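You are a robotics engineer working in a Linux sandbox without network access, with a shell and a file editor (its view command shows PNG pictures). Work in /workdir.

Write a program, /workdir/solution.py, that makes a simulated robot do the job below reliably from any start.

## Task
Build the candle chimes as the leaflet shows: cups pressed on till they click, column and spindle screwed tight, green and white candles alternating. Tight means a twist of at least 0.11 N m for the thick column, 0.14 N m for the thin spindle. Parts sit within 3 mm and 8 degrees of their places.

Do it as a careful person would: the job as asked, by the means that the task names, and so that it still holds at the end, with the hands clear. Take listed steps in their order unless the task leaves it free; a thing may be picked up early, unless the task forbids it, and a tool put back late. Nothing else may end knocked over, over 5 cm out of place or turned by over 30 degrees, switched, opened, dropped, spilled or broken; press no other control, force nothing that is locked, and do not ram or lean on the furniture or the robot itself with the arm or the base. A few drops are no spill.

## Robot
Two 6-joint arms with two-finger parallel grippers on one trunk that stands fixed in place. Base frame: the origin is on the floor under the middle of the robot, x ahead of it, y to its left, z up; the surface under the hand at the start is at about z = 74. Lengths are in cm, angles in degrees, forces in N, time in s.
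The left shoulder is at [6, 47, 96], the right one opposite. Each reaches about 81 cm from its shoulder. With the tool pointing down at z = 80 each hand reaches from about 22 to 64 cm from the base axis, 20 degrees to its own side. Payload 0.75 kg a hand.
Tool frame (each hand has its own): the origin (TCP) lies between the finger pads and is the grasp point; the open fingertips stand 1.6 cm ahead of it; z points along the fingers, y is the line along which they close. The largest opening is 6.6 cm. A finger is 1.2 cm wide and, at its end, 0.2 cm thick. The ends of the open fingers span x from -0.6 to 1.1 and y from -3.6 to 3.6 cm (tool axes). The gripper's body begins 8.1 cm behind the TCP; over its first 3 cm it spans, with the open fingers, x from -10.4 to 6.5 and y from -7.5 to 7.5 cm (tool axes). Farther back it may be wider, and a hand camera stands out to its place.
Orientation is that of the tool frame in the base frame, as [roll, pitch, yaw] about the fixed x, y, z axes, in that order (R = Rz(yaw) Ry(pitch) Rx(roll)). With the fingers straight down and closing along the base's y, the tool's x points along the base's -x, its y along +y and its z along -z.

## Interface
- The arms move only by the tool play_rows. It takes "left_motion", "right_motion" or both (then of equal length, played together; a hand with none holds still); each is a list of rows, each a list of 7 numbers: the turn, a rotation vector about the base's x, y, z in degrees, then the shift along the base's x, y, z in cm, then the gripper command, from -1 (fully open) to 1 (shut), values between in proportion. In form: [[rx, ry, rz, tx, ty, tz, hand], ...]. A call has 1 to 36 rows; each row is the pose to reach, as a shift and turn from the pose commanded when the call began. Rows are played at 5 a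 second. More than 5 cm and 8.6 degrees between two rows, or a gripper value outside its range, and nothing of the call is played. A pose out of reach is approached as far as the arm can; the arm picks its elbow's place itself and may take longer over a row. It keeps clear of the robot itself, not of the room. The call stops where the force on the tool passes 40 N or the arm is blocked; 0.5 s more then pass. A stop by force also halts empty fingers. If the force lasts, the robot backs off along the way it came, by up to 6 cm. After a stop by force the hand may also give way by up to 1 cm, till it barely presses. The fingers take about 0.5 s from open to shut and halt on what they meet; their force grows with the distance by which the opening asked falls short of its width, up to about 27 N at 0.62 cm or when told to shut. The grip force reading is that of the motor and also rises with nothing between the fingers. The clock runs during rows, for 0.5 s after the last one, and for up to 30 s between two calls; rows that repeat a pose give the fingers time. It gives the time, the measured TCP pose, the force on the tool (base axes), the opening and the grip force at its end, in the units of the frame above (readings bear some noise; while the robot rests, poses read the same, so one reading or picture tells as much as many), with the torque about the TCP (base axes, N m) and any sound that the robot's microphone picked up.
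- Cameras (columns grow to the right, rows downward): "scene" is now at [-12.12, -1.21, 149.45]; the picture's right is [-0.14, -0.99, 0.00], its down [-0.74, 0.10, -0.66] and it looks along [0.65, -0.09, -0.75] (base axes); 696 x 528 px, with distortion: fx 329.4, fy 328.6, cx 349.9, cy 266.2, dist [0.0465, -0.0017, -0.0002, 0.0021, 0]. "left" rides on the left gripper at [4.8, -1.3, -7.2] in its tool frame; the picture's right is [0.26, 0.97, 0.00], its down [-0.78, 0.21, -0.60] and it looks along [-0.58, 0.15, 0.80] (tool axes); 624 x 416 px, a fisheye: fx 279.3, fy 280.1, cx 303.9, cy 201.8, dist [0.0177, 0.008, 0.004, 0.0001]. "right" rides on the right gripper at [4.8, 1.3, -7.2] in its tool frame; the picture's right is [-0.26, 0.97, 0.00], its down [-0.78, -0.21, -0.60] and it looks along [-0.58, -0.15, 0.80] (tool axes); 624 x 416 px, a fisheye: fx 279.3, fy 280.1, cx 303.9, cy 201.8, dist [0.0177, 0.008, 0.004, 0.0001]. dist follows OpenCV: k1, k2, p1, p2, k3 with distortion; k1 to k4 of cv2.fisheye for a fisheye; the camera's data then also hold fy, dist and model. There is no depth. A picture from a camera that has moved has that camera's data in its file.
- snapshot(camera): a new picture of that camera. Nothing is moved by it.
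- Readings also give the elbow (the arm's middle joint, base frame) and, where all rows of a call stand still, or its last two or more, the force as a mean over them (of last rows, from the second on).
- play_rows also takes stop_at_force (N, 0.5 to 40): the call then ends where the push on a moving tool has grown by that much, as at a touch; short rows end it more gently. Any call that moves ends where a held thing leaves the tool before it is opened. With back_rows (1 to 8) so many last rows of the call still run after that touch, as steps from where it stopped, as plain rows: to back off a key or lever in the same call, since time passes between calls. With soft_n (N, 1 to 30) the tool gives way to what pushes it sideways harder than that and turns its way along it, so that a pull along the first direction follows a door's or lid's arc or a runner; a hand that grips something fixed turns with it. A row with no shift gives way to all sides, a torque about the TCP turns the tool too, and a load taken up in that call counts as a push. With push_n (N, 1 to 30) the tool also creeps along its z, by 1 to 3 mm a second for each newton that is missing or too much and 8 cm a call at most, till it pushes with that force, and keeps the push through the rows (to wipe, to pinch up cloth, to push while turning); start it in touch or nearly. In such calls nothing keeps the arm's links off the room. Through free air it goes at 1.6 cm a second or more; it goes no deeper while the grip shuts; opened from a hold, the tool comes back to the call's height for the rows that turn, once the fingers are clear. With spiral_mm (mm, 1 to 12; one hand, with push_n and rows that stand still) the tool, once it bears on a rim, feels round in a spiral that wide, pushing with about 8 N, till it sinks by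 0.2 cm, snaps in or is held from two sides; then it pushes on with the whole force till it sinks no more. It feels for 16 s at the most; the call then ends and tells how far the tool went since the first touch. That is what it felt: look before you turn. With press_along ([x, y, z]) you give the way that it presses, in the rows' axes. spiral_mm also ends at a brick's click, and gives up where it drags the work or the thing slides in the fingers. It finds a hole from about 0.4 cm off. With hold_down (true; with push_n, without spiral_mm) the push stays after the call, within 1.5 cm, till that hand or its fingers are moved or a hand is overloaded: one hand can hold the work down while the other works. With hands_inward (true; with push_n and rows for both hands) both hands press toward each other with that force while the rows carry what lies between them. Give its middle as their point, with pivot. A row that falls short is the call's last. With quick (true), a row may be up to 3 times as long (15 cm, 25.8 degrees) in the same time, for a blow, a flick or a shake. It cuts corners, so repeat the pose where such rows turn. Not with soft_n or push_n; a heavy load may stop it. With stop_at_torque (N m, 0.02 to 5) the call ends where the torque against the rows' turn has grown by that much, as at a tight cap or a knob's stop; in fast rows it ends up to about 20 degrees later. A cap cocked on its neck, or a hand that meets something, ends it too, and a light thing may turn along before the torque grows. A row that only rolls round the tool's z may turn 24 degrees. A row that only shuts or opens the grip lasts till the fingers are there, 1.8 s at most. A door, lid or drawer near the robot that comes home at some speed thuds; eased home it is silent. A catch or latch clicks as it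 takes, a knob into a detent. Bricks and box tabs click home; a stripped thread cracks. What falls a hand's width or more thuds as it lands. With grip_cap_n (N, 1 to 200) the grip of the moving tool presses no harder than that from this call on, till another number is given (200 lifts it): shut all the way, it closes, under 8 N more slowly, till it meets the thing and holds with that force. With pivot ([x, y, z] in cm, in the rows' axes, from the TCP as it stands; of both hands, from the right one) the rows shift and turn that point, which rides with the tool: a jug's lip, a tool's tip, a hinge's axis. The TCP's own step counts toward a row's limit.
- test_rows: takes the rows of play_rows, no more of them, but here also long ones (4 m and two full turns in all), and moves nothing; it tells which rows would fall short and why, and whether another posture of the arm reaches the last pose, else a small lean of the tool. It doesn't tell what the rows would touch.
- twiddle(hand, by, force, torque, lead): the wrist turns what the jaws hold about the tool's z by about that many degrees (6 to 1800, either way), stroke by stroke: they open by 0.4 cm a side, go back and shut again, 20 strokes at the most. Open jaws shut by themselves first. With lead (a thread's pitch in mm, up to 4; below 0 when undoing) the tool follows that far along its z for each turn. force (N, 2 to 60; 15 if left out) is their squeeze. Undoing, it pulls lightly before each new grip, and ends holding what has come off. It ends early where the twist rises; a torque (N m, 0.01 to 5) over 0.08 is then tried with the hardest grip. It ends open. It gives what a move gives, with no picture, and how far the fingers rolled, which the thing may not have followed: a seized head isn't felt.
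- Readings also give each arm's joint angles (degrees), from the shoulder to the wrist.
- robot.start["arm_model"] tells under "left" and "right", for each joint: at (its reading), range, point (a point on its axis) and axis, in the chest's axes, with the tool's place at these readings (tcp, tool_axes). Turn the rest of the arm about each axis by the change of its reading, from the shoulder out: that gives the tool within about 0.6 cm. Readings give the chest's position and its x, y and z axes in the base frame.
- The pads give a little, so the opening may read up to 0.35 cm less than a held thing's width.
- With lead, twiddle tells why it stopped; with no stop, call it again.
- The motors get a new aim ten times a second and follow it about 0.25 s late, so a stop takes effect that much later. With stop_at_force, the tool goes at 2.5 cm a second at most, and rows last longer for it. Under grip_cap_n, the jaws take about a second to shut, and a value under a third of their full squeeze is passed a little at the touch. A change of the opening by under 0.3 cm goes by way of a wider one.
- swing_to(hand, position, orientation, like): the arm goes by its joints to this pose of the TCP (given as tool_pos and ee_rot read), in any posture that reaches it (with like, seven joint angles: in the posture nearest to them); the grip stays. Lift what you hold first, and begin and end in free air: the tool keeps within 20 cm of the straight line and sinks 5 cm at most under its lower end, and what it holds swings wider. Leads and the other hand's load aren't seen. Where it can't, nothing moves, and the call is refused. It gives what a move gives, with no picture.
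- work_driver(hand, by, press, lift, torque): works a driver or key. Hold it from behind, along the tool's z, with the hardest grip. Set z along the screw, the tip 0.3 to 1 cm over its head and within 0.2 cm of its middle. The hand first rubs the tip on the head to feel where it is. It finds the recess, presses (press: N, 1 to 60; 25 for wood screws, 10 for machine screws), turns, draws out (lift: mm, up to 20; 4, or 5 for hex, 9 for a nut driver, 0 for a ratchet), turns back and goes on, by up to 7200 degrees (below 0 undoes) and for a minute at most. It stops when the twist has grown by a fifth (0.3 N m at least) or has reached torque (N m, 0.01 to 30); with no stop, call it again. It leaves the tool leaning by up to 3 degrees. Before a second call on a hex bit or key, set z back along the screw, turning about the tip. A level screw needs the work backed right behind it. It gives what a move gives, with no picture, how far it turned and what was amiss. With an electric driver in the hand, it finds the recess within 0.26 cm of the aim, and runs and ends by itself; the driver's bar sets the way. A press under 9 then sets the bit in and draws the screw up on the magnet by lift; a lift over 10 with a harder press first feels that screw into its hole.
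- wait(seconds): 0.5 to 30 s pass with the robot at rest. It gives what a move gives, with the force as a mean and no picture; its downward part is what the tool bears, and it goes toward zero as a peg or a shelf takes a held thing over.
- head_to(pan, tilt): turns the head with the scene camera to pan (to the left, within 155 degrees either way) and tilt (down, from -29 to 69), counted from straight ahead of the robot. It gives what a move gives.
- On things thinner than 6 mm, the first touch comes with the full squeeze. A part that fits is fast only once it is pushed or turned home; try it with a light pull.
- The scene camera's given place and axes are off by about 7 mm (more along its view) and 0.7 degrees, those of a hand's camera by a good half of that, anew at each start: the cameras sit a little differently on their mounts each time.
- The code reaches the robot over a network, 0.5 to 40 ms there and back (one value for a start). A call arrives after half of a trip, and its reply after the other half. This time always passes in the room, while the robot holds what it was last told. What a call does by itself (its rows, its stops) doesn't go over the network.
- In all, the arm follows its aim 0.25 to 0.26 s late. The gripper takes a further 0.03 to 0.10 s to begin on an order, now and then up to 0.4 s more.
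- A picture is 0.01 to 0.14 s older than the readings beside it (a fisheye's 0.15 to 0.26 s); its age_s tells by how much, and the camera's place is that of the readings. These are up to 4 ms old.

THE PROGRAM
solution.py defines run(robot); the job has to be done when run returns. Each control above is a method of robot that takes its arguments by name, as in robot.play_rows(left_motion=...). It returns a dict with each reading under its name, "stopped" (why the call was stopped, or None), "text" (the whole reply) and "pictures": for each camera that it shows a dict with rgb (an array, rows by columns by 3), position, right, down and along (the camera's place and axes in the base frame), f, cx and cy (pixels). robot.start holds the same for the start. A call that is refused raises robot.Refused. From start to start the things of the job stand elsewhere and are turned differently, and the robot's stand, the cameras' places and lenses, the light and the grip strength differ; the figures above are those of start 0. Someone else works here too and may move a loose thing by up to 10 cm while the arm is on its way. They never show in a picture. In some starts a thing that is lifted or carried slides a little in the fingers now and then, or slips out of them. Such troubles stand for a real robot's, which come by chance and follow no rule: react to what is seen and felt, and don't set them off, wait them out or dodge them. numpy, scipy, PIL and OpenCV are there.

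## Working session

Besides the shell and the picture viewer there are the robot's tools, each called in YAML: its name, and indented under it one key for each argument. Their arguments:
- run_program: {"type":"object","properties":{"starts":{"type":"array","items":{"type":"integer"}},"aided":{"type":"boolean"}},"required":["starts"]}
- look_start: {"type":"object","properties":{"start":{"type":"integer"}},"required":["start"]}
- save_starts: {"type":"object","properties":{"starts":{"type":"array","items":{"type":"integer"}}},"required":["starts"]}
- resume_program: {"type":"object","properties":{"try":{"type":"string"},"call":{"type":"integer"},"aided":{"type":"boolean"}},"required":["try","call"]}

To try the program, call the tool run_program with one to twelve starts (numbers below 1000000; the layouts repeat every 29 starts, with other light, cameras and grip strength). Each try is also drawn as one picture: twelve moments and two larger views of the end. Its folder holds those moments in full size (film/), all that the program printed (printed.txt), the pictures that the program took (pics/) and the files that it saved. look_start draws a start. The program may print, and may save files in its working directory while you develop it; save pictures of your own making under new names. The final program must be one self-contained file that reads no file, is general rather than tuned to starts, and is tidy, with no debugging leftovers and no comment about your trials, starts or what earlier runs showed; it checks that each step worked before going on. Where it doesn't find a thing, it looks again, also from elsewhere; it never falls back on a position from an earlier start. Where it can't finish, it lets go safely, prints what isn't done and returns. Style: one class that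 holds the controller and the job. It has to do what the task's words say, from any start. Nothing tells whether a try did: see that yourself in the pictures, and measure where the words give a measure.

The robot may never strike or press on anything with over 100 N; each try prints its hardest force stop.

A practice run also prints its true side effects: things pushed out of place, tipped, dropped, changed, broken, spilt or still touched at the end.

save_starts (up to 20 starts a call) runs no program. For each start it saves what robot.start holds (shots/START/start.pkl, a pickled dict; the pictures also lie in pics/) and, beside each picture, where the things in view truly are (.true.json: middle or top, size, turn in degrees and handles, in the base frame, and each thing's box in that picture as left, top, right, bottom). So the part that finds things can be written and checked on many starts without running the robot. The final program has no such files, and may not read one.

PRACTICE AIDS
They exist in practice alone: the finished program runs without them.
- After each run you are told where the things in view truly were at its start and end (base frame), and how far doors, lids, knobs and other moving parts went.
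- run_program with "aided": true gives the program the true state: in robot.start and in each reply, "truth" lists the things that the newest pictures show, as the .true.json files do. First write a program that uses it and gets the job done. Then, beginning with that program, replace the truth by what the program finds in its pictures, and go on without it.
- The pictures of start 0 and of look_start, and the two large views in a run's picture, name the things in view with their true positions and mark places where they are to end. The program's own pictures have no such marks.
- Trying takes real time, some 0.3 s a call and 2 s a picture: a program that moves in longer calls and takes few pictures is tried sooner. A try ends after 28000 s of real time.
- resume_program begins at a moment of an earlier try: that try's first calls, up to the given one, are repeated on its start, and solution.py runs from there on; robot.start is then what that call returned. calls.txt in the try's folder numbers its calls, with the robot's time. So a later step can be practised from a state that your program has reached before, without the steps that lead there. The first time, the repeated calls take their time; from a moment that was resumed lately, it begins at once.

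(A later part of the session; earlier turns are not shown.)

```bash
cd /workdir; cat src/b_filter.py src/c_motion.py
```

```text
class ChimesBuilder:
    """The robot's picture of the table, the control of its arms, and the steps of the leaflet."""

    def __init__(self, robot):
        self.robot = robot
        self.reading = robot.start
        self.errors = np.zeros(0)
        self.covariance = np.zeros((0, 0))
        self.head_slots = self.new_slots([0.6] * 3 + [0.7] * 3)
        self.arms = [self.new_arm("left", -1), self.new_arm("right", 1)]
        self.kit = [self.new_thing(kind, k) for kind in PARTS for k in range(PARTS[kind].count)]
        self.foot = self.kit[0]
        self.clicks = 0
        self.mirages = []
        self.surveyed = False
        self.table = None
        self.work_place = None

    # ---- The filter: errors of arms and cameras, poses of things ----

    def new_slots(self, deviations):
        first = len(self.errors)
        slots = np.arange(first, first + len(deviations))
        self.errors = np.pad(self.errors, (0, len(slots)))
        self.covariance = np.pad(self.covariance, (0, len(slots)))
        self.covariance[slots, slots] = np.square(deviations)
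        return slots

    def forget(self, slots, deviations):
        self.covariance[slots, :] = self.covariance[:, slots] = 0
        self.covariance[slots, slots] = np.square(deviations)

    def new_arm(self, name, side):
        shoulder = np.add(self.reading["chest position"], self.reading["arm_model"][name]["point"][1])
        arm = SimpleNamespace(name=name, side=side, shoulder=pose(shoulder), aim=None,
                              in_step=False, opening=FULL_OPENING, parked=False, trail=np.zeros((2, 6)))
        # Errors of the joints' zeros, their sag under load, the arm's stand, the camera's mount,
        # and a remainder at the tool that fades as the arm moves on.
        arm.deviations = np.r_[1.5, 0.7, 1.0, 3.0, 3.0, 3.0, 0, 0.04, 0.08, 0, 0.3, 0,
                               [0.4] * 3, [0.5] * 3, [0.3] * 3, [0.35] * 3, [0.15] * 3, [0.06] * 3]
        arm.slots = self.new_slots(arm.deviations)
        arm.mount = pose((4.81, 1.27 * side, -7.22))
        picture = self.robot.start["pictures"][name]
        arm.mount[:3, :3] = (inverse(self.read_pose(arm)) @ self.given_pose(picture))[:3, :3]
        return arm

    def new_thing(self, kind, number):
        """A thing is found once it has been sighted, and sure once a hand has seen it closely."""
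        thing = SimpleNamespace(name=f"{kind} {number + 1}", kind=kind, **vars(PARTS[kind]),
                                shape=SHAPES[kind], slots=self.new_slots(np.zeros(6)), parent=None,
                                local=np.eye(4), found=False, sure=False, seat=None, relays=0)
        if kind == "candle":
            thing.material = ("green", "white")[number % 2]
        return thing

    @staticmethod
    def lineage(thing):
        """A thing and all the things that it rides on."""
        while hasattr(thing, "kind"):
            yield thing
            thing = thing.parent

    @property
    def things(self):
        """The things whose places are known."""
        return [thing for thing in self.kit if all(item.found for item in self.lineage(thing))]

    def attach(self, thing, parent, place, deviations):
        """From now on the thing rides on this arm or thing (None: the table) at this pose."""
        thing.parent, thing.local = parent, inverse(self.where(parent)) @ place
        self.forget(thing.slots, deviations)

    def tie(self, thing, link):
        """A thing's pose was derived from other estimates and shares their errors."""
        self.covariance[thing.slots, :] += link @ self.covariance
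        self.covariance[:, thing.slots] += self.covariance @ link.T

    def loosen(self, thing, deviations):
        self.covariance[thing.slots, thing.slots] += np.square(deviations)

    def read_pose(self, arm):
        roll, pitch, yaw = self.reading[arm.name + "_ee_rot"]
        return pose(self.reading[arm.name + "_tool_pos"], EZ * yaw) @ spin(EY, pitch) @ spin(EX, roll)

    def read_joints(self, arm):
        return solve_joints(arm.side, inverse(arm.shoulder) @ self.read_pose(arm))

    @staticmethod
    def given_pose(picture):
        axes = np.array([picture["right"], picture["down"], picture["along"]], float).T
        return pose(picture["position"], turn_of(axes))

    def tool_pose(self, arm, joints, errors=None):
        """Where the tool truly is when the motors read these angles."""
        zeros, sag, stand, _, rest = (self.errors[arm.slots] if errors is None else errors).reshape(5, 6)
        tool = link_poses(arm.side, joints + zeros + sag * weight_torques(joints))[-1]
        return nudged(nudged(arm.shoulder, stand) @ tool, rest)

    def joints_for(self, arm, tool):
        """What the motors read when the tool truly is at this pose."""
        zeros, sag, stand, _, rest = self.errors[arm.slots].reshape(5, 6)
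        joints = solve_joints(arm.side, inverse(nudged(arm.shoulder, stand)) @ nudged(tool, -rest))
        return joints - zeros - sag * weight_torques(joints - zeros)

    def where(self, item):
        """The true pose of a thing or of an arm's tool."""
        if item is None:
            return np.eye(4)
        if hasattr(item, "side"):
            return self.tool_pose(item, self.read_joints(item))
        return self.where(item.parent) @ item.local

    def middle(self, thing):
        return carry(self.where(thing), thing.shape.middle)

    def cloud(self, *things):
        return np.concatenate([np.zeros((0, 3))]
                              + [carry(self.where(thing), thing.shape.cloud) for thing in things])

    def camera_pose(self, view, errors):
        if view.arm is None:
            return nudged(view.given, errors)
        return self.tool_pose(view.arm, view.joints, errors) @ nudged(view.arm.mount, errors[18:24])

    def sensitivity(self, function, slots, point):
        """How the twist about a point that rides on function(errors) follows each slot."""
        result = np.zeros((6, len(self.errors)))
        now = function(self.errors[slots])
        for slot, step in zip(slots, 0.02 * np.eye(len(slots))):
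            change = function(self.errors[slots] + step) @ inverse(now)
            result[:, slot] = np.r_[turn_of(change), carry(change, point) - point] / 0.02
        return result

    def dependence(self, item, point):
        """How the twist about a point that rides on a thing or tool follows each slot."""
        if item is None:
            return np.zeros((6, len(self.errors)))
        if hasattr(item, "side"):
            joints = self.read_joints(item)
            return self.sensitivity(lambda e: self.tool_pose(item, joints, e), item.slots, point)
        base = self.where(item.parent)
        own = self.sensitivity(lambda e: base @ nudged(item.local, e), item.slots, point)
        return own + self.dependence(item.parent, point)

    def look(self, arm=None):
        """A new picture from an arm's camera, or from the head's."""
        name = arm.name if arm else "scene"
        return self.view_of(self.robot.snapshot(camera=name)["pictures"][name], arm)

    def view_of(self, picture, arm):
        view = SimpleNamespace(
            arm=arm, rgb=picture["rgb"], given=self.given_pose(picture), slopes={},
            focal=np.array([picture["f"], picture["fy"]]), fisheye=picture["model"] == "fisheye",
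            centre=np.array([picture["cx"], picture["cy"]]), dist=np.array(picture["dist"], float),
            slots=arm.slots if arm else self.head_slots, joints=arm and self.read_joints(arm))
        view.pose = self.camera_pose(view, self.errors[view.slots])
        return view

    def fingers(self, arm, margin=0.0):
        result = []
        for kind, side in (("finger", 0.5), ("thumb", -0.5)):
            solid = SimpleNamespace(**vars(SHAPES[kind]))
            solid.slices = solid.slices + np.float32([0, 0, 0, margin])
            solid.crease = np.zeros_like(solid.crease)
            result.append((solid, self.where(arm) @ pose(EY * side * self.reading[arm.name + "_opening"])))
        return result

    def screens(self, view, but=None):
        """Everything that may hide something in a view."""
        solids = [(thing.shape, self.where(thing)) for thing in self.things if thing is not but]
        return solids + (self.fingers(view.arm, 0.11) if view.arm else [])

    def match(self, view, item, solid, place, others, tries=3):
        """Fits a shape that rides on a thing or tool, within what the filter holds possible."""
        point = place[:3, 3]
        link = self.dependence(item, point) - self.sensitivity(
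            lambda e: self.camera_pose(view, e), view.slots, point)
        middle = carry(place, solid.middle)
        sight = middle - view.pose[:3, 3]
        noise, lever = np.diag([0.25 ** 2] * 3 + [0.01 ** 2 + 0.001 ** 2 * sight @ sight] * 3), np.eye(6)
        noise[3:, 3:] += np.outer(sight, sight) * (sight @ sight) * (0.001 / solid.radius) ** 2
        lever[3:, :3] = np.radians(np.cross(np.eye(3), point - middle).T)
        roughness = 25 if getattr(item, "material", "") == "wood" else 1
        spread = link @ self.covariance @ link.T + roughness * lever @ noise @ lever.T
        fit = fit_shape(view, solid, place, spread, others, tries)
        if fit:
            fit.link, fit.spread = link, spread
            fit.good = fit.score > 0.35 and fit.surprise < 30
        return fit

    def learn(self, view, fit):
        """Corrects all estimates by a fit, if it is a good one."""
        if fit and fit.good:
            gain = self.covariance @ fit.link.T @ np.linalg.inv(np.eye(6) + fit.information @ fit.spread)
            self.errors += gain @ fit.pull
            self.covariance -= gain @ fit.information @ fit.link @ self.covariance
            self.covariance = (self.covariance + self.covariance.T) / 2
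            for thing in self.kit:
                thing.local = nudged(thing.local, self.errors[thing.slots])
                self.errors[thing.slots] = 0
            view.pose = self.camera_pose(view, self.errors[view.slots])
        return fit

    def track(self, view, thing):
        fit = self.match(view, thing, thing.shape, self.where(thing), self.screens(view, thing))
        return self.learn(view, fit)

    def track_fingers(self, view):
        for k in (0, 1):
            pair = self.fingers(view.arm)
            self.learn(view, self.match(view, view.arm, *pair[k], [pair[1 - k]]))

    # ---- Moving the arms ----

    @staticmethod
    def trail(arm, joints, way):
        """How far weight and friction keep the joints from their aim; way is -1, 0 or 1 for each."""
        load = weight_torques(joints)
        sag = np.array([0, 0.13, 0, 0, 0.03, 0]) + np.array([0, 0.167, 0.09, 0, 0.3, 0]) * load
        drag = np.array([0.16, 0.51, 0.15, 0.2, 0.22, 0.16]) + np.array([0, 0.083, 0.09, 0, 0, 0]) * abs(load)
        share = (np.asarray(way) + 1) / 2
        return sag - drag * way + arm.trail[0] * (1 - share) + arm.trail[1] * share

    def fade(self, arm, before):
        """What was learnt about the tool's error at one posture counts for less at another."""
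        keep = np.exp(-np.abs(self.read_joints(arm) - before).sum() / 60)
        slots = arm.slots[-6:]
        self.errors[slots] *= keep
        self.covariance[slots, :] *= keep
        self.covariance[:, slots] *= keep
        self.covariance[slots, slots] += (1.1 - keep ** 2) * arm.deviations[-6:] ** 2

    def load(self, arm):
        return next((thing for thing in self.kit if thing.parent is arm), None)

    def play(self, arm, aims, **options):
        """Sends joint aims as rows; tells whether they were all played."""
        aims, load = list(aims), self.load(arm)
        arm.parked = False
        while aims:
            before, origin = self.read_joints(arm), link_poses(arm.side, arm.aim)[-1]
            count = 1
            while count < min(36, len(aims)) and np.abs(aims[count] - arm.aim)[[0, 3, 5]].sum() < 170:
                count += 1
            rows = [[*twist_between(origin, link_poses(arm.side, aim)[-1]).tolist(),
                     1 - 2 * arm.opening / FULL_OPENING] for aim in aims[:count]]
            self.reading = self.robot.play_rows(**{arm.name + "_motion": rows}, **options)
            arm.aim, aims = aims[count - 1], aims[count:]
            self.fade(arm, before)
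            self.clicks += "snap" in str(self.reading.get("heard"))
            cut_short = self.reading["stopped"] or "out of reach" in self.reading["text"]
            if cut_short:
                joints = self.read_joints(arm)
                arm.aim, arm.in_step = joints - self.trail(arm, joints, 0), False
            if load and not arm.opening and self.reading[arm.name + "_opening"] < 0.15:
                self.lose(load)
                raise RuntimeError(f"{load.name} has left the fingers")
            if cut_short:
                return False
        return True

    def swing(self, arm, joints):
        """Goes to an aim given outright, so that later rows count from a known pose."""
        aim = joints - self.trail(arm, joints, 0)
        tool = arm.shoulder @ link_poses(arm.side, aim)[-1]
        angles = [heading(tool[2, :0:-1][1:]), -np.degrees(np.arcsin(tool[2, 0])), heading(tool[:2, 0])]
        self.reading = self.robot.swing_to(hand=arm.name, position=tool[:3, 3].tolist(),
                                           orientation=[float(a) for a in angles],
                                           like=np.insert(aim, 2, 0).tolist())
        arm.aim, arm.in_step = aim, True

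    def follow(self, arm, path, free=True, rest=2, **options):
        """Leads the joints along a path with their friction made up for, then lets them rest."""
        path = np.array([self.read_joints(arm), *path])
        steps = np.diff(path, axis=0)
        ways = np.clip(steps * len(steps) / 0.08, -1, 1)
        aims = [joints - self.trail(arm, joints, way) for joints, way in zip(path, [ways[0], *ways])]
        if np.abs(steps[0]).max() > 3:
            del aims[0]
        done = self.play(arm, self.in_rows(arm, aims + aims[-1:] * rest), **options)
        if done and free and rest:
            miss = np.clip(self.read_joints(arm) - path[-1], -0.5, 0.5)
            for row, way in enumerate((-1, 1)):
                arm.trail[row] += 0.25 * miss * (way * steps[-3:].sum(0) > 0.6) * (ways[-1] == way)
        return done

    @staticmethod
    def in_rows(arm, aims):
        """Puts more aims between those that are too far apart for one row."""
        result = [arm.aim]
        for aim in aims:
            last = result[-1]
            step = twist_between(link_poses(arm.side, last)[-1], link_poses(arm.side, aim)[-1])
            limit = 8.3 if np.abs(aim - last)[:5].max() > 1e-6 else 23.5
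            turn = max(np.linalg.norm(step[:3]), *abs(aim - last))
            count = int(max(turn / limit, np.linalg.norm(step[3:]) / 4.8)) + 1
            result += [last + (aim - last) * (k + 1) / count for k in range(count)]
        return result[1:]

    def line(self, arm, goal, pace=1.0, **options):
        """Moves the tool straight to a true pose, by pace cm a row."""
        start = self.where(arm)
        twist = twist_between(start, goal)
        count = int(max(np.linalg.norm(twist[3:]) / pace, np.linalg.norm(twist[:3]) / 5)) + 1
        return self.follow(arm, [self.joints_for(arm, nudged(start, twist * (k + 1) / count))
                                 for k in range(count)], **options)

    def settle(self, arm, goal, within=0.06, tries=5, pace=1.0):
        """Repeats a move until the tool has come to rest close to the goal."""
        for _ in range(tries):
            miss = twist_between(self.where(arm), goal)
            if np.linalg.norm(miss * [0.05, 0.05, 0.05, 1, 1, 0.5]) < within:
                break
            self.line(arm, goal, pace, rest=1)

    def travel(self, arm, goal):
        """Goes to a pose in free air by the lowest clear way, with the other arm out of the way."""
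        self.park(self.arms[arm.side < 0])
        self.cross(arm, goal)

    def park(self, arm):
        if not arm.parked:
            self.cross(arm, downward((26, -49 * arm.side, 104), 0))
            arm.parked = True

    def cross(self, arm, goal):
        """Up, across and down."""
        def joints_at(tool, height):
            return np.clip(self.joints_for(arm, raised(tool, height - tool[2, 3])), JOINT_LOW - 3, JOINT_HIGH + 3)

        def is_clear(tool):
            return self.clearance(arm, tool, opening, points) > 2.2 and (
                load is None or box_distance(load.shape.bounds[None], tool @ load.local, points) > 2.2)

        if not arm.in_step:
            self.swing(arm, self.read_joints(arm))
        start, load = self.where(arm), self.load(arm)
        points, opening = self.obstacles(load), max(arm.opening, self.reading[arm.name + "_opening"])
        for level in np.arange(min(start[2, 3], goal[2, 3]), 112, 1.5):
            heights = np.maximum(level, [start[2, 3], goal[2, 3]])
            first, last = joints_at(start, heights[0]), joints_at(goal, heights[1])
            shares = np.linspace(0, 1, int(np.max(abs(last - first) / [2, 2.5, 4, 7, 7, 7])) + 3)
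            shares -= np.sin(2 * np.pi * shares) / 12
            tools = [self.tool_pose(arm, first + share * (last - first)) for share in shares]
            if all(map(is_clear, tools)) and min(tool[2, 3] for tool in tools) > heights.min() - 0.5 * (
                    1 + level - min(start[2, 3], goal[2, 3])):
                break
        path = [joints_at(start, z) for z in np.arange(heights[0], start[2, 3], -3)[::-1]]
        path += [first + share * (last - first) for share in shares]
        path += [joints_at(goal, z) for z in np.arange(goal[2, 3], heights[1], 2.5)[::-1]]
        if not self.follow(arm, path, rest=1):
            raise RuntimeError(f"the {arm.name} arm was stopped on its way")

    def rise(self, arm, height, pace=1.5):
        self.line(arm, raised(self.where(arm), height), pace, rest=1)

    def roll(self, arm, angle, **options):
        """Turns the last joint alone; a greater angle is clockwise from above."""
        aim = np.r_[arm.aim[:5], angle * arm.side]
        return self.play(arm, self.in_rows(arm, [aim]), **options)

    def grip(self, arm, opening, rows=2, **options):
        arm.opening = opening
        joints = self.read_joints(arm)
        self.play(arm, [joints - self.trail(arm, joints, 0)] * rows, **options)
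        return self.reading[arm.name + "_opening"]
```

```bash
cd /workdir; cat src/d_plan.py src/e_find.py
```

```text
    # ---- Choosing grasps and places ----

    def obstacles(self, *but):
        """Points on all that a hand has to keep clear of."""
        plate = [(PLATE_EDGE + 0.5 - x, y, PLATE_TOP + 0.3) for x in (0, 3, 6, 9) for y in range(-60, 61)]
        bases = [carry(arm.shoulder @ spin(EZ, yaw), [6, 0, z]) for arm in self.arms
                 for yaw in range(-90, 91, 30) for z in range(-10, 7, 2)]
        return np.r_[plate, bases, self.cloud(*[thing for thing in self.things if thing not in but])]

    def strain(self, arm, tool):
        """How awkward a pose is for the arm's joints; infinite if it is out of reach."""
        joints = self.joints_for(arm, tool)
        margins = np.minimum(joints - JOINT_LOW, JOINT_HIGH - joints)
        if margins.min() < 0 or np.linalg.norm((tool - arm.shoulder)[:2, 3]) < 15:
            return np.inf
        return (max(0, 66 - joints[2]) / 20) ** 2 + max(0, 1 - margins.min() / 8) + (joints[3] / 90) ** 2

    def clearance(self, arm, tool, opening, points):
        links = link_poses(arm.side, self.joints_for(arm, tool))
        elbow, wrist = (carry(arm.shoulder, links[k][:3, 3]) for k in (2, 4))
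        return min(box_distance(hand_boxes(opening), tool, points), line_distance(elbow, wrist, points) - 5)

    def effort(self, arm, tool, opening, rise, points):
        """How hard it is to come down to a pose from rise cm above it; infinite if impossible."""
        body, tips = carry(tool, BODY_CORNERS), fingertips(tool, opening)[:, 2].min()
        if (tips < TABLE - 0.2 or body[:, 2].min() < TABLE + 0.9
                or body[:, 0].max() > max(62, tool[0, 3] + 6) or body[:, 1].min() < min(-58, tool[1, 3] - 8)):
            return np.inf
        strain = max(self.strain(arm, tool), 0.5 * self.strain(arm, raised(tool, rise)))
        if strain == np.inf:
            return strain
        gap = min(self.clearance(arm, raised(tool, lift), opening, points[points[:, 2] > tips + 0.1])
                  for lift in (0, 2.5))
        return strain + (max(0, 1.4 - gap) / 0.6) ** 2 if gap > 0.15 else np.inf

    @staticmethod
    def grasps(thing):
        """All ways to hold a thing, with the tool's pose in the thing's axes."""
        for grip in thing.handles:
            for yaw, tilt in itertools.product(grip.yaws, (-30, -15, 0, 10, 20, 30, 40, 47, 54)):
                height = grip.height + 0.4 * np.cos(np.radians(tilt)) + 0.5 * np.sin(np.radians(abs(tilt)))
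                pinch = (0.13 if thing.torque and not tilt else 0.3, 0, 1.2)
                yield SimpleNamespace(
                    pose=downward((grip.offset, 0, height), yaw, tilt) @ inverse(pose(pinch)),
                    tilt=tilt, width=grip.width, penalty=grip.penalty + (tilt / 45) ** 2 + 0.3 * (tilt < 0))

    def picks(self, thing):
        """The possible ways to take a thing from where it is, as (effort, arm, grasp)."""
        place, top = self.where(thing), self.cloud(thing)[:, 2].max()
        points, result = off_axis(place, self.obstacles(thing)), []
        for grasp, arm in itertools.product(self.grasps(thing), self.arms):
            tool = place @ grasp.pose
            if abs(tool[2, 1]) < 0.35:
                effort = self.effort(arm, tool, grasp.width + 1.6, top + 4 - tool[2, 3], points)
                result.append((effort + grasp.penalty, arm, grasp))
        return sorted((way for way in result if way[0] < np.inf), key=lambda way: way[0])

    def best_turn(self, arm, thing, grasp, seat, points, memory):
        """The least effort of bringing a thing onto a seat, and the turn about the seat for it."""
        place, options = self.where(seat.parent) @ seat.local, []
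        points = off_axis(place, points)
        for turn, penalty in seat.turns.items():
            tool = place @ spin(EZ, turn) @ grasp.pose
            key = (arm.side, grasp.width, *np.round(tool[:3].ravel(), 2))
            if key not in memory:
                memory[key] = self.effort(arm, tool, grasp.width + 0.9, seat.entry + 2, points)
            options.append((memory[key] + penalty, turn))
        return min(options)

    def best_way(self, thing, picks, seat):
        """The best of these picks for bringing a thing onto a seat, as (effort, arm, grasp)."""
        points, memory, best = self.obstacles(thing), {}, (np.inf, None, None)
        for effort, arm, grasp in picks:
            effort += (grasp.tilt / 35) ** 2
            if abs(grasp.tilt) <= seat.tilt and effort < best[0]:
                effort += 1.5 * self.best_turn(arm, thing, grasp, seat, points, memory)[0]
                if effort < best[0]:
                    best = (effort, arm, grasp)
        return best

    def table_seats(self, thing, arms, next_arm):
        """The best free places on the table where these arms may leave a thing for the next."""
        things = [item for item in self.things if item is not thing]
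        points, radius = self.cloud(*things)[:, :2], thing.shape.bounds[1, 0]
        foot, options = self.where(self.foot)[:3, 3], []
        for x, y in itertools.product(np.arange(max(27, self.table[0, 0] + 2 + radius), 50, 2), range(-44, 41, 2)):
            spot = np.array([x, y, TABLE])
            gap = min(np.linalg.norm(points - spot[:2], axis=1).min(),
                      line_distance(foot, self.work_place, spot[None]) - FOOT_RADIUS - 0.5) - radius
            if gap > 2:
                first = min(self.span(arm, spot) for arm in arms)
                penalty = ((max(0, first - 56) / 7) ** 2 + (max(0, 6 - gap) / 3) ** 2
                           + (max(0, self.span(next_arm, spot) - 48 - thing.tilt / 6) / 4) ** 2
                           + np.linalg.norm(spot - self.middle(thing)) / 40)
                options.append((penalty, self.new_seat(thing.kind, None, pose(spot))))
        return sorted(options, key=lambda option: option[0])[:12:3]

    @staticmethod
    def span(arm, point):
        return np.linalg.norm(point[:2] - arm.shoulder[:2, 3])

    def in_the_way(self, spot):
        """The things that the foot would meet if it slid to a spot."""
        start = self.where(self.foot)[:2, 3]
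        start = start + 2.5 * unit(spot[:2] - start)
        return [thing for thing in self.things if thing is not self.foot and thing.parent is None
                and line_distance(start, spot[:2], self.cloud(thing)[:, :2]) < FOOT_RADIUS + (1.5 if thing.entry else 0.7)]

    def choose_work_place(self):
        """Where both arms reach the foot best, without too much clearing of its way there."""
        def cost(spot, blocking):
            left, right = (self.span(arm, spot) for arm in self.arms)
            return ((max(0, min(left, right) - 52.5) / 1.6) ** 2 + (max(0, left - 52) / 3.5) ** 2
                    + (max(0, right - 54) / 4.5) ** 2 + sum(0.7 if thing.entry else np.inf for thing in blocking))

        here = self.where(self.foot)[:3, 3]
        nearest = max(30.5, self.table[0, 0] + FOOT_RADIUS - 0.5)
        spots = [np.array([x, y, TABLE]) for x in np.arange(nearest, 48, 1.5) for y in np.arange(-18, 19, 1.5)]
        options = [(cost(spot, self.in_the_way(spot)) + 0.8 + np.linalg.norm(spot - here) / 40, spot) for spot in spots]
        return min([(cost(here, []) + max(0, 29 - here[0]), here)] + options, key=lambda option: option[0])[1]

    # ---- Finding things ----

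    def lose(self, thing):
        self.attach(thing, None, self.where(thing), np.zeros(6))
        thing.found, thing.sure, thing.seat = False, False, None

    def attitudes(self, thing, step):
        """The yaws and rolls that a loose thing may have; once the work is under way it may lie."""
        may_lie = self.surveyed and thing.entry and thing.parent is None
        return [(yaw, roll) for roll in (thing.shape.rolls if may_lie else [0])
                for yaw in range(0, 360 if roll % 180 else max(thing.period, 1), step)]

    def sight(self, view):
        """Looks for the missing things in those parts of a picture that nothing known explains."""
        def cover(solid, place):
            return 1 - cv2.dilate(silhouette(view, solid, place), np.ones((3, 3)))

        sorts = {(thing.kind, thing.material): thing for thing in self.kit
                 if not thing.found and (self.surveyed or thing.kind not in ("candle", "striker"))}
        if not sorts:
            return
        seen = ((MAP_POINTS[..., :2] > self.table[0] - [10 * (self.table[0, 0] < 25), 0])
                & (MAP_POINTS[..., :2] < self.table[1])).all(2) * cover(SHAPES["plate"], np.eye(4))
        for solid, place in self.screens(view):
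            seen = seen * cover(solid, place)
        maps = table_maps(view, seen)
        seen = maps["seen"]
        hits = [(0, place, sort) for sort, thing in sorts.items() for place in sightings(
            view, thing.shape, maps[thing.material], seen, self.attitudes(thing, 12))]
        while True:
            wanted = {(thing.kind, thing.material): thing for thing in self.kit if not thing.found}
            hits = [(*overlap(view, SHAPES[sort[0]], place, maps[sort[1]], seen, 3), sort)
                    for _, place, sort in hits if sort in wanted]
            hits = [(match, place, sort) for match, place, sort in hits if match > 0.5 and not any(
                kind == sort[0] and np.linalg.norm(carry(place, SHAPES[kind].middle) - spot) < 2
                for kind, spot in self.mirages)]
            if not hits:
                return
            match, place, sort = max(hits, key=lambda hit: hit[0])
            if match < 0.6:
                return
            wanted[sort].match = match
            self.note(view, wanted[sort], place)
            seen = seen * cover(SHAPES[sort[0]], place)
            if wanted[sort].holds and not self.surveyed:
                self.stock(view, wanted[sort], maps["green"])
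                for thing in self.things:
                    seen = seen * cover(thing.shape, self.where(thing))

    def note(self, view, thing, place):
        """Enters a newly sighted thing, whose place is as uncertain as the camera's."""
        def seen_at(errors):
            camera = self.camera_pose(view, errors)
            ray = camera[:3, :3] @ carry(inverse(view.pose), middle)
            return pose(camera[:3, 3] + ray * (middle[2] - camera[2, 3]) / ray[2])

        if any(item.parent is thing for item in self.kit):
            change = turn_of(thing.local @ inverse(place))[2]
            place = place @ spin(EZ, thing.period * round(change / thing.period) if thing.period else change)
        middle, propped = carry(place, thing.shape.middle), thing.kind == "bar" or lean(place) > 1
        self.attach(thing, None, raised(place, 0.5 * (thing.kind == "bar")),
                    [8 * propped, 8 * propped, 6 * (propped or thing.period > 0), 0.5, 0.5, 0.01 + 0.5 * propped])
        self.tie(thing, self.sensitivity(seen_at, view.slots, middle))
        thing.found, thing.sighted = True, middle

    def stock(self, view, holder, green):
        """Expects a part in each socket of a holder, the green ones where the picture is greenest."""
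        kind, offsets = holder.holds
        places = [self.where(holder) @ pose((x, 0, 0.5)) for x in offsets]
        places.sort(key=lambda place: -(green * silhouette(view, SHAPES[kind], place)).sum())
        parts = sorted((thing for thing in self.kit if thing.kind == kind), key=lambda thing: thing.material)
        for thing, place in zip(parts, places):
            self.attach(thing, holder, place, [1, 1, 6 * (thing.period > 0), 0.1, 0.1, 0.04])
            thing.found, thing.sighted = True, self.middle(thing)

    def examine(self, view, thing):
        """Tries all attitudes of a newly sighted thing and keeps the one that fits best."""
        attitudes, others = self.attitudes(thing, 10), self.screens(view, thing)
        if len(attitudes) > 1 and not any(item.parent is thing for item in self.kit):
            height = max(0, self.cloud(thing)[:, 2].min() - TABLE) if thing.kind in ("bar", "striker") else 0
            places = [raised(resting(thing.shape, self.middle(thing), *attitude), height) for attitude in attitudes]
            fits = [self.match(view, thing, thing.shape, place, others, 1) for place in places]
            best = np.argmax([fit.score - 0.003 * fit.surprise if fit else 0 for fit in fits])
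            if fits[best] and fits[best].good:
                thing.local = inverse(self.where(thing.parent)) @ places[best]

    def observe(self, arm, reach=24):
        """Looks with a hand's camera and brings what is near up to date; names what it has seen."""
        def distance(thing):
            return np.linalg.norm(self.middle(thing) - view.pose[:3, 3])

        view = self.look(arm)
        view.seen = []
        for thing in sorted(self.things, key=lambda thing: distance(thing) / thing.shape.radius * (
                1 + 2 * (thing is not self.foot) + 2 * (not thing.sure))):
            if distance(thing) > reach + thing.shape.radius:
                continue
            edges = outline(view, thing.shape, self.where(thing), self.screens(view, thing))
            plain = edges and edges.share > 0.6 and distance(thing) < 26 + 2 * thing.shape.radius
            if not edges or not (thing.sure or plain or thing is self.foot):
                continue
            if not thing.sure:
                self.examine(view, thing)
            fit = self.track(view, thing)
            if fit and fit.good:
                thing.sure = thing.sure or plain
                view.seen.append(thing)
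            elif plain and not thing.seat and thing.parent is not arm:
                thing.sure = False
        if not self.surveyed:
            self.sight(view)
        return view

    def viewpoint(self, arm, point, turns=(0, -60, 60, -120, 120)):
        """What it costs an arm to see a point well with its camera, and the pose for that."""
        offset, points, options = point - arm.shoulder[:3, 3], self.obstacles(), []
        for back, height, turn in itertools.product((6, 12, 20, 30), (88, 93, 99), turns):
            yaw = heading(offset) + turn
            tool = downward((*(point - back * spin(EZ, yaw)[:3, 0])[:2], height), yaw, 15 * (back > 10))
            if self.clearance(arm, tool, FULL_OPENING, points) > 2.5 and tool[0, 3] < 56 and tool[1, 3] > -54:
                cost = self.strain(arm, tool) + np.hypot(back, height - TABLE) / 8 + abs(turn) / 200
                options.append((cost + 0.3 * arm.parked, arm, tool))
        return min(options, key=lambda option: option[0], default=(np.inf, arm, None))

    def visit(self, point, turns=(0, -60, 60, -120, 120)):
        """Looks at a point with the hand that gets the best view of it."""
        cost, arm, tool = min((self.viewpoint(arm, point, turns) for arm in self.arms), key=lambda way: way[0])
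        if cost == np.inf:
            return None
        arm.opening = FULL_OPENING
        self.travel(arm, tool)
        return self.observe(arm, 35)

    def search_views(self, thing):
        """Views in which to look for a thing: where it was, from the head, then all over the table."""
        if self.surveyed:
            yield self.visit(self.middle(thing))
        for arm in self.arms:
            self.park(arm)
        yield self.look()
        for x, turns in ((24, (-120, 120)), (44, (-60, 60)), (62, (0,))):
            for y in (0, 20, 40, -20, -40, -58):
                yield self.visit(np.array([x, y, TABLE]), turns)

    def find(self, thing):
        """Looks for a thing, from more and more places, until a hand has seen it closely."""
        views = filter(None, self.search_views(thing))
        while not thing.sure:
            if thing.found:
                for turns in ((0, -60, 60, -120, 120), (-35, 35, -95, 95)):
                    if not thing.sure:
                        self.visit(self.middle(thing), turns)
                if not thing.sure:
                    self.mirages.append((thing.kind, thing.sighted))
                    self.lose(thing)
            else:
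                view = next(views, None)
                if view is None:
                    raise LookupError(f"{thing.name} is nowhere to be seen")
                self.sight(view)

    def find_all(self):
        """Makes sure of everything, beginning near the hand that is out."""
        while doubtful := [thing for thing in self.kit if not thing.sure and thing.kind != "rest"]:
            hand = self.where(min(self.arms, key=lambda arm: arm.parked))[:3, 3]
            self.find(min(doubtful, key=lambda thing: (
                thing not in self.things, np.linalg.norm(self.middle(thing) - hand))))

    def survey(self):
        """Finds everything on the table and calibrates the arms on it."""
        for arm in self.arms:
            self.park(arm)
        view = self.look()
        self.table = table_top(table_maps(view, 1)["bare"])
        self.sight(view)
        if not self.foot.found:
            self.find(self.foot)
        for arm in sorted(self.arms, key=lambda arm: arm.side * self.middle(self.foot)[1]):
            for turns in ((0,), (30, 60), (-30, -60)):
                cost, _, tool = self.viewpoint(arm, self.middle(self.foot), turns)
                if cost < np.inf:
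                    self.travel(arm, tool)
                    view = self.observe(arm, 40)
            self.track_fingers(view)
        self.find_all()
        self.surveyed = True
        return True
```

```bash
cd /workdir; cat src/f_job.py; cat dev/run.py dev/harness.py
```

```text
    # ---- Handling parts ----

    @staticmethod
    def new_seat(kind, parent, local, turns=None):
        """A place for a part on another part or on the table, with a penalty for each turn about it."""
        return SimpleNamespace(kind=kind, parent=parent, local=local, turns=turns or dict.fromkeys(ALL_ROUND, 0),
                               entry=PARTS[kind].entry if parent else 0, tilt=PARTS[kind].tilt if parent else 55)

    def offset(self, thing, seat):
        """A thing's pose in the axes of a seat."""
        return inverse(self.where(seat.parent) @ seat.local) @ self.where(thing)

    def headroom(self, thing, tool):
        """How far a tool has to rise for its fingertips to be above a thing."""
        return self.cloud(thing)[:, 2].max() + 0.2 - fingertips(tool, 3)[:, 2].min()

    def unsettle(self, thing, amount):
        """A thing may have moved by about so many cm, in the ways that are open to it."""
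        yaw = 10 * (thing.period > 0)
        if thing.parent in self.arms:
            ways = [12, 12, yaw, 1, 0.5, 1]
        elif thing.seat:
            ways = [5, 5, 3 * yaw, 0.2, 0.2, 0.3]
        elif lean(self.where(thing)) > 4 or thing.parent:
            ways = [6, 6, 10, 1, 1, 0.3]
        else:
            ways = [0, 0, yaw, 1, 1, 0]
        self.loosen(thing, np.multiply(ways, amount))

    def confirm(self, arm, *things):
        """Looks, and makes sure that these things are where they should be, or close by."""
        view = self.observe(arm)
        for thing in things:
            if thing not in view.seen:
                self.unsettle(thing, 0.7)
                fit = self.track(view, thing)
                if fit and not fit.good and fit.edges.share > 0.25:
                    if thing.parent is not arm:
                        self.lose(thing)
                    raise RuntimeError(f"{thing.name} is not where it was")
                thing.sure = True

    def take(self, arm, thing, grasp):
        """Shuts the fingers on a thing."""
        def goal(lift):
            return raised(self.where(thing) @ grasp.pose, lift)

        planned = goal(0)
        arm.opening = grasp.width + 1.6
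        self.travel(arm, goal(self.headroom(thing, planned) + 2.5))
        self.unsettle(thing, 0.15)
        self.confirm(arm, thing)
        if np.linalg.norm(twist_between(planned, goal(0)) / [8, 8, 8, 1, 1, 1]) > 1.2:
            raise RuntimeError(f"{thing.name} has shifted")
        self.settle(arm, goal(self.headroom(thing, planned) + 1), 0.25)
        self.line(arm, goal(0.8), 1.5, rest=1)
        self.unsettle(thing, 0.03)
        self.confirm(arm, thing)
        self.settle(arm, goal(0), 0.1, pace=0.4)
        width = self.grip(arm, 0)
        if abs(width - grasp.width) > min(0.5, 0.55 * grasp.width):
            self.grip(arm, grasp.width + 1.6)
            self.unsettle(thing, 0.7)
            thing.sure = False
            raise RuntimeError(f"the fingers have missed {thing.name}")
        self.attach(thing, arm, self.where(thing), np.zeros(6))
        self.unsettle(thing, 0.15)

    def pick(self, arm, thing, grasp):
        """Takes a thing, draws it out of its holder and measures how it sits in the fingers."""
        depth = thing.parent.shape.bounds[1, 2] if thing.parent else 1
        self.take(arm, thing, grasp)
        self.rise(arm, depth + 1.5, 0.8)
        self.confirm(arm, thing)

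    def let_go(self, arm, thing, parent, place):
        """Takes the push off a thing and opens the fingers as far as there is room."""
        width, tool = self.grip(arm, 0, 1), self.where(arm)
        points = off_axis(place, self.obstacles(thing))
        points = points[points[:, 2] > fingertips(tool, width)[:, 2].min() + 0.1]
        self.attach(thing, parent, place, np.zeros(6))
        self.grip(arm, width + (1.6 if self.clearance(arm, tool, width + 1.6, points) > 0.6 else 0.9))

    def lower(self, arm, thing, seat):
        """Brings a held thing down onto a seat; False if this grip does not allow that."""
        def goal(lift):
            return raised(self.where(seat.parent) @ seat.local @ spin(EZ, turn) @ inverse(thing.local), lift)

        def look(amount):
            self.unsettle(thing, amount)
            for item in self.lineage(seat.parent):
                self.unsettle(item, amount / 3)
            self.confirm(arm, thing, *list(self.lineage(seat.parent))[:1])
            return self.offset(thing, seat)[:3, 3]

        grasp = SimpleNamespace(pose=inverse(thing.local), width=self.reading[arm.name + "_opening"])
        effort, turn = self.best_turn(arm, thing, grasp, seat, self.obstacles(thing), {})
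        screwed = thing.torque and seat.parent
        if effort == np.inf or screwed and lean(thing.local) < 175:
            return False
        if screwed:
            turn += arm.side * self.joints_for(arm, goal(0))[5] + 155
        self.travel(arm, goal(seat.entry + 2))
        look(0.15)
        if seat.parent is None:
            self.line(arm, goal(-0.15), 0.4, free=False)
            return True
        for _ in range(4):
            self.settle(arm, goal(seat.entry + 0.6), 0.15)
            look(0.03)
            self.settle(arm, goal(seat.entry + 0.3), 0.08)
            clicks = self.clicks
            self.line(arm, goal(seat.entry - 1.2 if seat.entry > 2 else -thing.push), 0.3, free=False)
            miss = look(0.08)
            if seat.entry > 2 and np.hypot(*miss[:2]) < 0.35 and miss[2] < seat.entry - 0.6:
                self.line(arm, goal(-thing.push), 0.5, free=False)
                miss = look(0.08)
            for more in (0.5, 0.9):
                short = self.clicks == clicks if thing.kind == "cup" else miss[2] > 0.25
                if short and not screwed and miss[2] < seat.entry - 0.3:
                    self.line(arm, goal(-thing.push - more), 0.3, free=False)
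                    miss = look(0.08)
            if screwed:
                home = np.hypot(*miss[:2]) < 0.17 and miss[2] < seat.entry + 0.1
            else:
                home = self.clicks > clicks or np.hypot(*miss[:2]) < 0.4 and miss[2] < (
                    0.08 if thing.kind == "cup" else 0.45)
            if home:
                return True
            self.rise(arm, seat.entry + 1 - miss[2], 0.6)
            look(0.15)
        raise RuntimeError(f"{thing.name} does not go onto its seat")

    def screw(self, arm, thing, seat):
        """Runs a part down its thread, stroke by stroke, and then twists it tight."""
        grasp, snug = next(grasp for grasp in self.grasps(thing) if not grasp.tilt), False
        height = self.offset(thing, seat)[2, 3]
        for _ in range(16):
            self.attach(thing, seat.parent, raised(self.where(seat.parent) @ seat.local, height), np.zeros(6))
            thing.seat = seat
            self.roll(arm, 163, stop_at_torque=thing.torque + 0.06 if snug else 0.09)
            stopped = "torque" in str(self.reading["stopped"])
            if stopped and snug:
                return
            snug = stopped
            self.let_go(arm, thing, seat.parent, raised(self.where(thing), -min(0.09, height)))
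            if not arm.in_step:
                self.swing(arm, self.read_joints(arm))
            self.roll(arm, -163)
            self.loosen(thing, [0.5, 0.5, 0, 0.02, 0.02, 0.06])
            for item in self.things:
                self.unsettle(item, 0.3 * (item is self.foot) + 0.1 * (item.kind == "bar" and bool(item.seat)))
            self.confirm(arm, self.foot, thing)
            height, yaw = self.offset(thing, seat)[2, 3], heading(-self.where(arm)[:2, 0])
            point = self.where(thing)[:3, 3] + EZ * grasp.pose[2, 3]
            self.settle(arm, downward(point, yaw) @ pose(-EX * (0.27 if snug else 0.13)), 0.09, 4)
            if abs(self.grip(arm, 0) - grasp.width) > 0.4:
                break
        raise LookupError(f"{thing.name} does not come tight")

    def leave(self, arm, thing, seat):
        """Lets go of a thing on its seat, draws back and tells whether it sits well."""
        local = self.offset(thing, seat)
        shift = local[:3, 3] * (0 if seat.parent else [1, 1, 0])
        place = self.where(seat.parent) @ seat.local @ pose(shift, EZ * heading(local[:2, 0]) * (thing.period > 0))
        self.let_go(arm, thing, seat.parent, place)
        if seat.parent:
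            thing.seat = seat
            self.loosen(thing, [1.5, 1.5, 5 * (thing.period > 0), 0.06, 0.06, 0.15])
        else:
            self.tie(thing, self.dependence(arm, place[:3, 3]) * np.c_[[0, 0, thing.period > 0, 1, 1, 0]])
            self.unsettle(thing, 0.2)
        for item in self.lineage(seat.parent):
            self.unsettle(item, 0.25 if thing.torque else 0.05)
        self.rise(arm, self.headroom(thing, self.where(arm)) + 1.5, 1.2)
        self.confirm(arm, thing)
        return self.sits_well(thing)

    def sits_well(self, thing):
        if not thing.seat or thing not in self.things:
            return False
        local = self.offset(thing, thing.seat)
        return np.linalg.norm(carry(local, EZ * thing.shape.middle[2]) - EZ * thing.shape.middle[2]) < 0.3 and lean(local) < 8

    def put_down(self, arm, thing):
        """Leaves a held thing on a free part of the table."""
        for _, seat in self.table_seats(thing, [arm], arm):
            if self.lower(arm, thing, seat):
                self.leave(arm, thing, seat)
                return
        raise LookupError(f"there is no place to put {thing.name} down")

    def shift(self, thing, picks, next_arm):
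        """Moves a thing to a free part of the table; tells whether there was a way to."""
        arms = [arm for effort, arm, _ in picks if effort < picks[0][0] + 1]
        ways = [(*self.best_way(thing, picks, seat), penalty, seat)
                for penalty, seat in self.table_seats(thing, arms, next_arm)]
        effort, arm, grasp, _, seat = min(ways, key=lambda way: way[0] + way[3], default=[np.inf] * 5)
        if effort == np.inf:
            return False
        self.pick(arm, thing, grasp)
        if self.lower(arm, thing, seat):
            self.leave(arm, thing, seat)
        else:
            self.put_down(arm, thing)
        return True

    # ---- The steps of the leaflet ----

    def place_foot(self):
        """One move toward having the foot where both arms can work on it; True once it is there."""
        foot = self.foot
        self.find_all()
        self.work_place = self.choose_work_place()
        way = self.work_place - self.where(foot)[:3, 3]
        if np.linalg.norm(way) < 1.5 or foot.relays > 2:
            return True
        for thing in self.in_the_way(self.work_place):
            picks = self.picks(thing)
            screwing = min(self.arms, key=lambda arm: self.span(arm, self.work_place))
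            if picks and self.shift(thing, picks, screwing if thing.torque else picks[0][1]):
                return False
        points = self.obstacles(foot)
        options = [(effort + sum(self.effort(arm, pose(way * share) @ self.where(foot) @ grasp.pose, 2, 3, points)
                                 for share in np.linspace(0.2, 1, 5)) / 3, arm, grasp)
                   for effort, arm, grasp in self.picks(foot)]
        effort, arm, grasp = min(options, key=lambda option: option[0], default=[np.inf] * 3)
        if effort == np.inf:
            return True
        self.slide(arm, grasp, way)
        return False

    def slide(self, arm, grasp, way):
        """Draws the foot over the table by its stud."""
        foot = self.foot
        self.take(arm, foot, grasp)
        goal = pose(way + 0.8 * unit(way) - 0.2 * EZ) @ self.where(arm)
        self.line(arm, goal, 0.8, free=False)
        foot.relays += 1
        self.let_go(arm, foot, None, resting(foot.shape, self.middle(foot), heading(self.where(foot)[:2, 0])))
        self.unsettle(foot, 0.5)
        foot.sure = False
        self.rise(arm, 7)
        self.observe(arm)

    def fill(self, seat, material):
        """One move toward having a part on a seat; gives the part once it sits there."""
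        arm = next((arm for arm in self.arms if self.load(arm)), None)
        if arm:
            thing = self.load(arm)
        else:
            self.find_all()
            thing = min((thing for thing in self.things if thing.kind == seat.kind and not thing.seat
                         and material in (None, thing.material)),
                        key=lambda thing: (-thing.relays, np.linalg.norm(self.middle(thing) - self.work_place)))
            picks = self.picks(thing)
            if not picks:
                raise LookupError(f"no hand can get at {thing.name}")
            effort, arm, grasp = self.best_way(thing, picks, seat)
            if effort > picks[0][0] + 3 and thing.kind != "striker":
                any_grasp = [(grasp.penalty, arm, grasp) for grasp in self.grasps(thing) for arm in self.arms]
                least, next_arm, _ = self.best_way(thing, any_grasp, seat)
                detour = 3 + 5 * thing.relays + 4 * (thing.kind == "candle")
                if effort > picks[0][0] + least + detour and self.shift(thing, picks, next_arm):
                    thing.relays += 1
                    return None
            if effort == np.inf:
                raise LookupError(f"no hand can bring {thing.name} to its seat")
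            self.pick(arm, thing, grasp)
        if not self.lower(arm, thing, seat):
            self.put_down(arm, thing)
            return None
        if thing.torque:
            self.screw(arm, thing, seat)
        if not self.leave(arm, thing, seat) and not thing.torque and thing.kind != "cup":
            self.attach(thing, None, self.where(thing), [2, 2, 2, 0.1, 0.1, 0.1])
            thing.seat = None
            raise RuntimeError(f"{thing.name} does not sit well")
        return thing

    def persist(self, step, *arguments):
        """Repeats a step until it is done, drawing back after each mishap."""
        for _ in range(12):
            try:
                if result := step(*arguments):
                    return result
            except RuntimeError as mishap:
                print(f"Trying again: {mishap}.")
                for arm in self.arms:
                    if not arm.parked:
                        self.rise(arm, 3)
        raise LookupError("too many mishaps")

    def mount(self, kind, parent, shift, turns=None, material=None):
        return self.persist(self.fill, self.new_seat(kind, parent, pose(shift), turns), material)

    def build(self):
        foot = self.foot
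        crosswise = {turn: 1.5 * abs(np.cos(np.radians(turn))) ** 0.3 for turn in ALL_ROUND}
        self.persist(self.survey)
        self.persist(self.place_foot)
        cups = [self.mount("cup", foot, carry(spin(EZ, angle), [PEG_RADIUS, 0, 0.8])) for angle in range(45, 360, 90)]
        column = self.mount("column", foot, EZ * 1.4)
        # The bar lies between the cups, in the direction that leaves most room for the candles.
        toward = heading(carry(inverse(self.where(column)), self.arms[0].shoulder[:3, 3]))
        bar = self.mount("bar", column, EZ * 6.2,
                         {turn: 3 * np.sin(np.radians(turn - toward)) ** 2 for turn in range(0, 360, 90)})
        spindle = self.mount("spindle", column, EZ * 6.8)
        for x in (-PIN_RADIUS, PIN_RADIUS):
            self.mount("bell", bar, (x, 0, 0.6))
        for cup in cups:
            angle = heading(carry(inverse(self.where(bar)), self.middle(cup)))
            self.mount("candle", cup, EZ * 1.3, material="green" if angle % 180 < 90 else "white")
        wheel = self.mount("wheel", spindle, EZ * 6.4, {turn + heading(bar.local[:2, 0]): penalty
                                                        for turn, penalty in crosswise.items()})
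        for x in (-EYELET_RADIUS, EYELET_RADIUS):
            self.mount("striker", wheel, (x, 0, -5.3), crosswise)
from harness import *
import traceback
class R(Dev):
    def note_(s,*a):
        log(s.robot.n,'##',*a,'t=%.0f'%s.reading['time'])
    def persist(s,step,*a):
        s.__dict__.setdefault('done',[]); k=s.k; s.k+=1
        if k<len(s.done): return s.done[k]
        r=super().persist(step,*a); s.done.append(r); s.ckpt(getattr(r,'name',step.__name__))
        s.brief.append('%d:%s'%(s.robot.n,getattr(r,'kind',step.__name__)[:4]))
        if s.k==s.stop: raise KeyboardInterrupt
        return r
    def sight(s,v):
        t0=time.process_time(); b=[t.name for t in s.things]; super().sight(v); new=[t for t in s.things if t.name not in b]
        if new or time.process_time()-t0>.2: s.note_('sight %.0fs'%(time.process_time()-t0),' '.join('%s:%.2f%s'%(t.kind,getattr(t,'match',0),s.middle(t)[:2].round()) for t in new))
    def lose(s,t): s.note_('lose',s.cmp(t)); print(s.robot.n,'lose',s.cmp(t)); super().lose(t)
    def take(s,arm,t,g):
        s.ckpt('take'); s.note_('take',arm.name,t.name,'tilt',g.tilt,'w',g.width,s.joints_for(arm,s.where(t)@g.pose)); super().take(arm,t,g); s.note_('taken',s.reading[arm.name+'_opening'],twist_between(inverse(g.pose),t.local)); s.g=g
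    def pick(s,arm,t,g):
        super().pick(arm,t,g); s.note_('picked',s.reading[arm.name+'_opening'],twist_between(inverse(g.pose),t.local))
    def lower(s,arm,t,seat):
        s.note_('lower',t.name,'on',seat.parent.name if seat.parent else seat.local[:2,3]); r=super().lower(arm,t,seat); s.note_('lowered',r,s.offset(t,seat)[:3,3],'F',s.reading[arm.name+'_force'],s.read_joints(arm)); return r
    def leave(s,arm,t,seat):
        r=super().leave(arm,t,seat); s.note_('left',r,s.offset(t,seat)[:3,3],s.cmp(t)); return r
    def roll(s,arm,a,**k):
        r=super().roll(arm,a,**k)
        if k: s.note_('roll',k,r,'q6 %.0f'%s.read_joints(arm)[5],s.reading[arm.name+'_ft_torque'],s.reading[arm.name+'_opening'])
        return r
    def settle(s,arm,goal,*a,**k):
        n=s.robot.n; super().settle(arm,goal,*a,**k); log(s.robot.n,'  settle',s.robot.n-n,twist_between(s.where(arm),goal))
def go(robot,ck=None,stop=None):
    s=R(robot,ck); s.k=0; s.stop=stop; s.brief=[]; s.robot.loud=False
    try: s.build()
    except KeyboardInterrupt: pass
    except Exception: print(s.robot.n,''.join(traceback.format_exc().splitlines(True)[-7:]))
    finally: print(' '.join(s.brief),'cpu %.0f'%time.process_time()); s.finish()
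import sys,pickle,time,os,copy
sys.path.insert(0,'/workdir/dev')
import main
from main import *
np.set_printoptions(precision=2,suppress=True,linewidth=200)
KIND={'chimes foot':'foot','candle cup':'cup','bell':'bell','thick column':'column','thin spindle':'spindle','green chime candle':'candle','white chime candle':'candle','clover striker':'striker','fan wheel':'wheel','bell bar':'bar'}
LOG=None
def log(*a):
    global LOG
    if LOG is None: LOG=open('log.txt','w')
    print(*a,file=LOG,flush=True)
class Spy:
    def __init__(s,r): s.r=r; s.start=r.start; s.Refused=r.Refused; s.n=0; s.truth=r.start.get('truth'); s.calls=[]; s.loud=True
    def __getattr__(s,k):
        def f(**kw):
            r=getattr(s.r,k)(**kw); s.n+=1; s.truth=r.get('truth')
            s.calls.append((s.n,k,kw,{a:b for a,b in r.items() if a not in('pictures',)}))
            e=[l for l in r['text'].split('\n') if not l.startswith(('time','left_','right_','chest','head','left joints','right joints','truth','taken'))]
            if e:
                log(s.n,'  >>',e)
                if s.loud: print(s.n,'  >>',e)
            return r
        return f
class Dev(ChimesBuilder):
    def __init__(s,robot,ckpt=None):
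        spy=Spy(robot); s.cur=None; os.makedirs('ov',exist_ok=True)
        if ckpt:
            d=pickle.load(open(ckpt,'rb')); spy.n=d.pop('n'); s.__dict__.update(d); s.robot=spy
            for t in s.kit: t.shape=SHAPES[t.kind]; vars(t).update({k:v for k,v in vars(PARTS[t.kind]).items() if k!='material'})
        else: super().__init__(spy)
    def state(s):
        d={k:v for k,v in s.__dict__.items() if k not in('robot','cur')}; d['n']=s.robot.n
        sh=[t.shape for t in s.kit]
        for t in s.kit: t.shape=None
        b=pickle.dumps(d)
        for t,x in zip(s.kit,sh): t.shape=x
        return b
    def ckpt(s,tag=''):
        open(f'ck_{s.robot.n}.pkl','wb').write(s.state()); log('CKPT',s.robot.n,tag,s.reading['time'])
    def flush(s):
        if s.cur is not None: cv2.imwrite(f'ov/{s.cur.n:04d}.jpg',s.cur.ov[::-1,::-1,::-1] if s.cur.arm else s.cur.ov[...,::-1],[1,92])
        s.cur=None
    def view_of(s,picture,arm):
        s.flush(); v=super().view_of(picture,arm); v.n=s.robot.n; v.ov=cv2.resize(v.rgb,None,fx=2,fy=2,interpolation=cv2.INTER_CUBIC); s.cur=v
        cov=s.covariance; s.covariance=np.float32(cov)
        pickle.dump((s.state(),dict(picture,rgb=cv2.imencode('.png',picture['rgb'])[1]),arm and arm.name,s.robot.truth),open(f'ov/{v.n:04d}.pkl','wb')); s.covariance=cov
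        return v
    def true(s,thing):
        m=carry(s.where(thing),thing.shape.middle)
        c=[t for t in (s.robot.truth or []) if KIND.get(t['name'])==thing.kind]
        return min(c,key=lambda t:np.linalg.norm(m-t['centre']),default=None)
    def cmp(s,thing):
        W=s.where(thing); m=carry(W,thing.shape.middle); t=s.true(thing)
        return f"{thing.name} est {m} yaw {heading(W[:2,0]):.1f} lean {lean(W):.1f}"+(f" | true {t['centre']} {t['yaw']} {t['tilt']}" if t else '')
    def match(s,view,item,solid,place,*a,**k):
        f=super().match(view,item,solid,place,*a,**k)
        if f: f.item=item
        return f
    def learn(s,view,f):
        super().learn(view,f)
        if f:
            item=f.item
            for u in project(view,carry(s.where(item) if hasattr(item,'kind') and f.good else f.pose,f.edges.points)): cv2.circle(view.ov,(int(u[0]*2+1),int(u[1]*2+1)),1,(0,0,255) if f.good else (255,0,0),-1)
            log(view.n,'  fit','ok ' if f.good else 'BAD','sc %.2f sur %.1f vis %.2f d %.0f'%(f.score,f.surprise,f.edges.share,np.linalg.norm(f.pose[:3,3]-view.pose[:3,3])),f.twist,s.cmp(item) if hasattr(item,'kind') else 'finger')
        return f
    def finish(s):
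        s.flush(); pickle.dump(s.robot.calls,open('calls.pkl','wb'))
```

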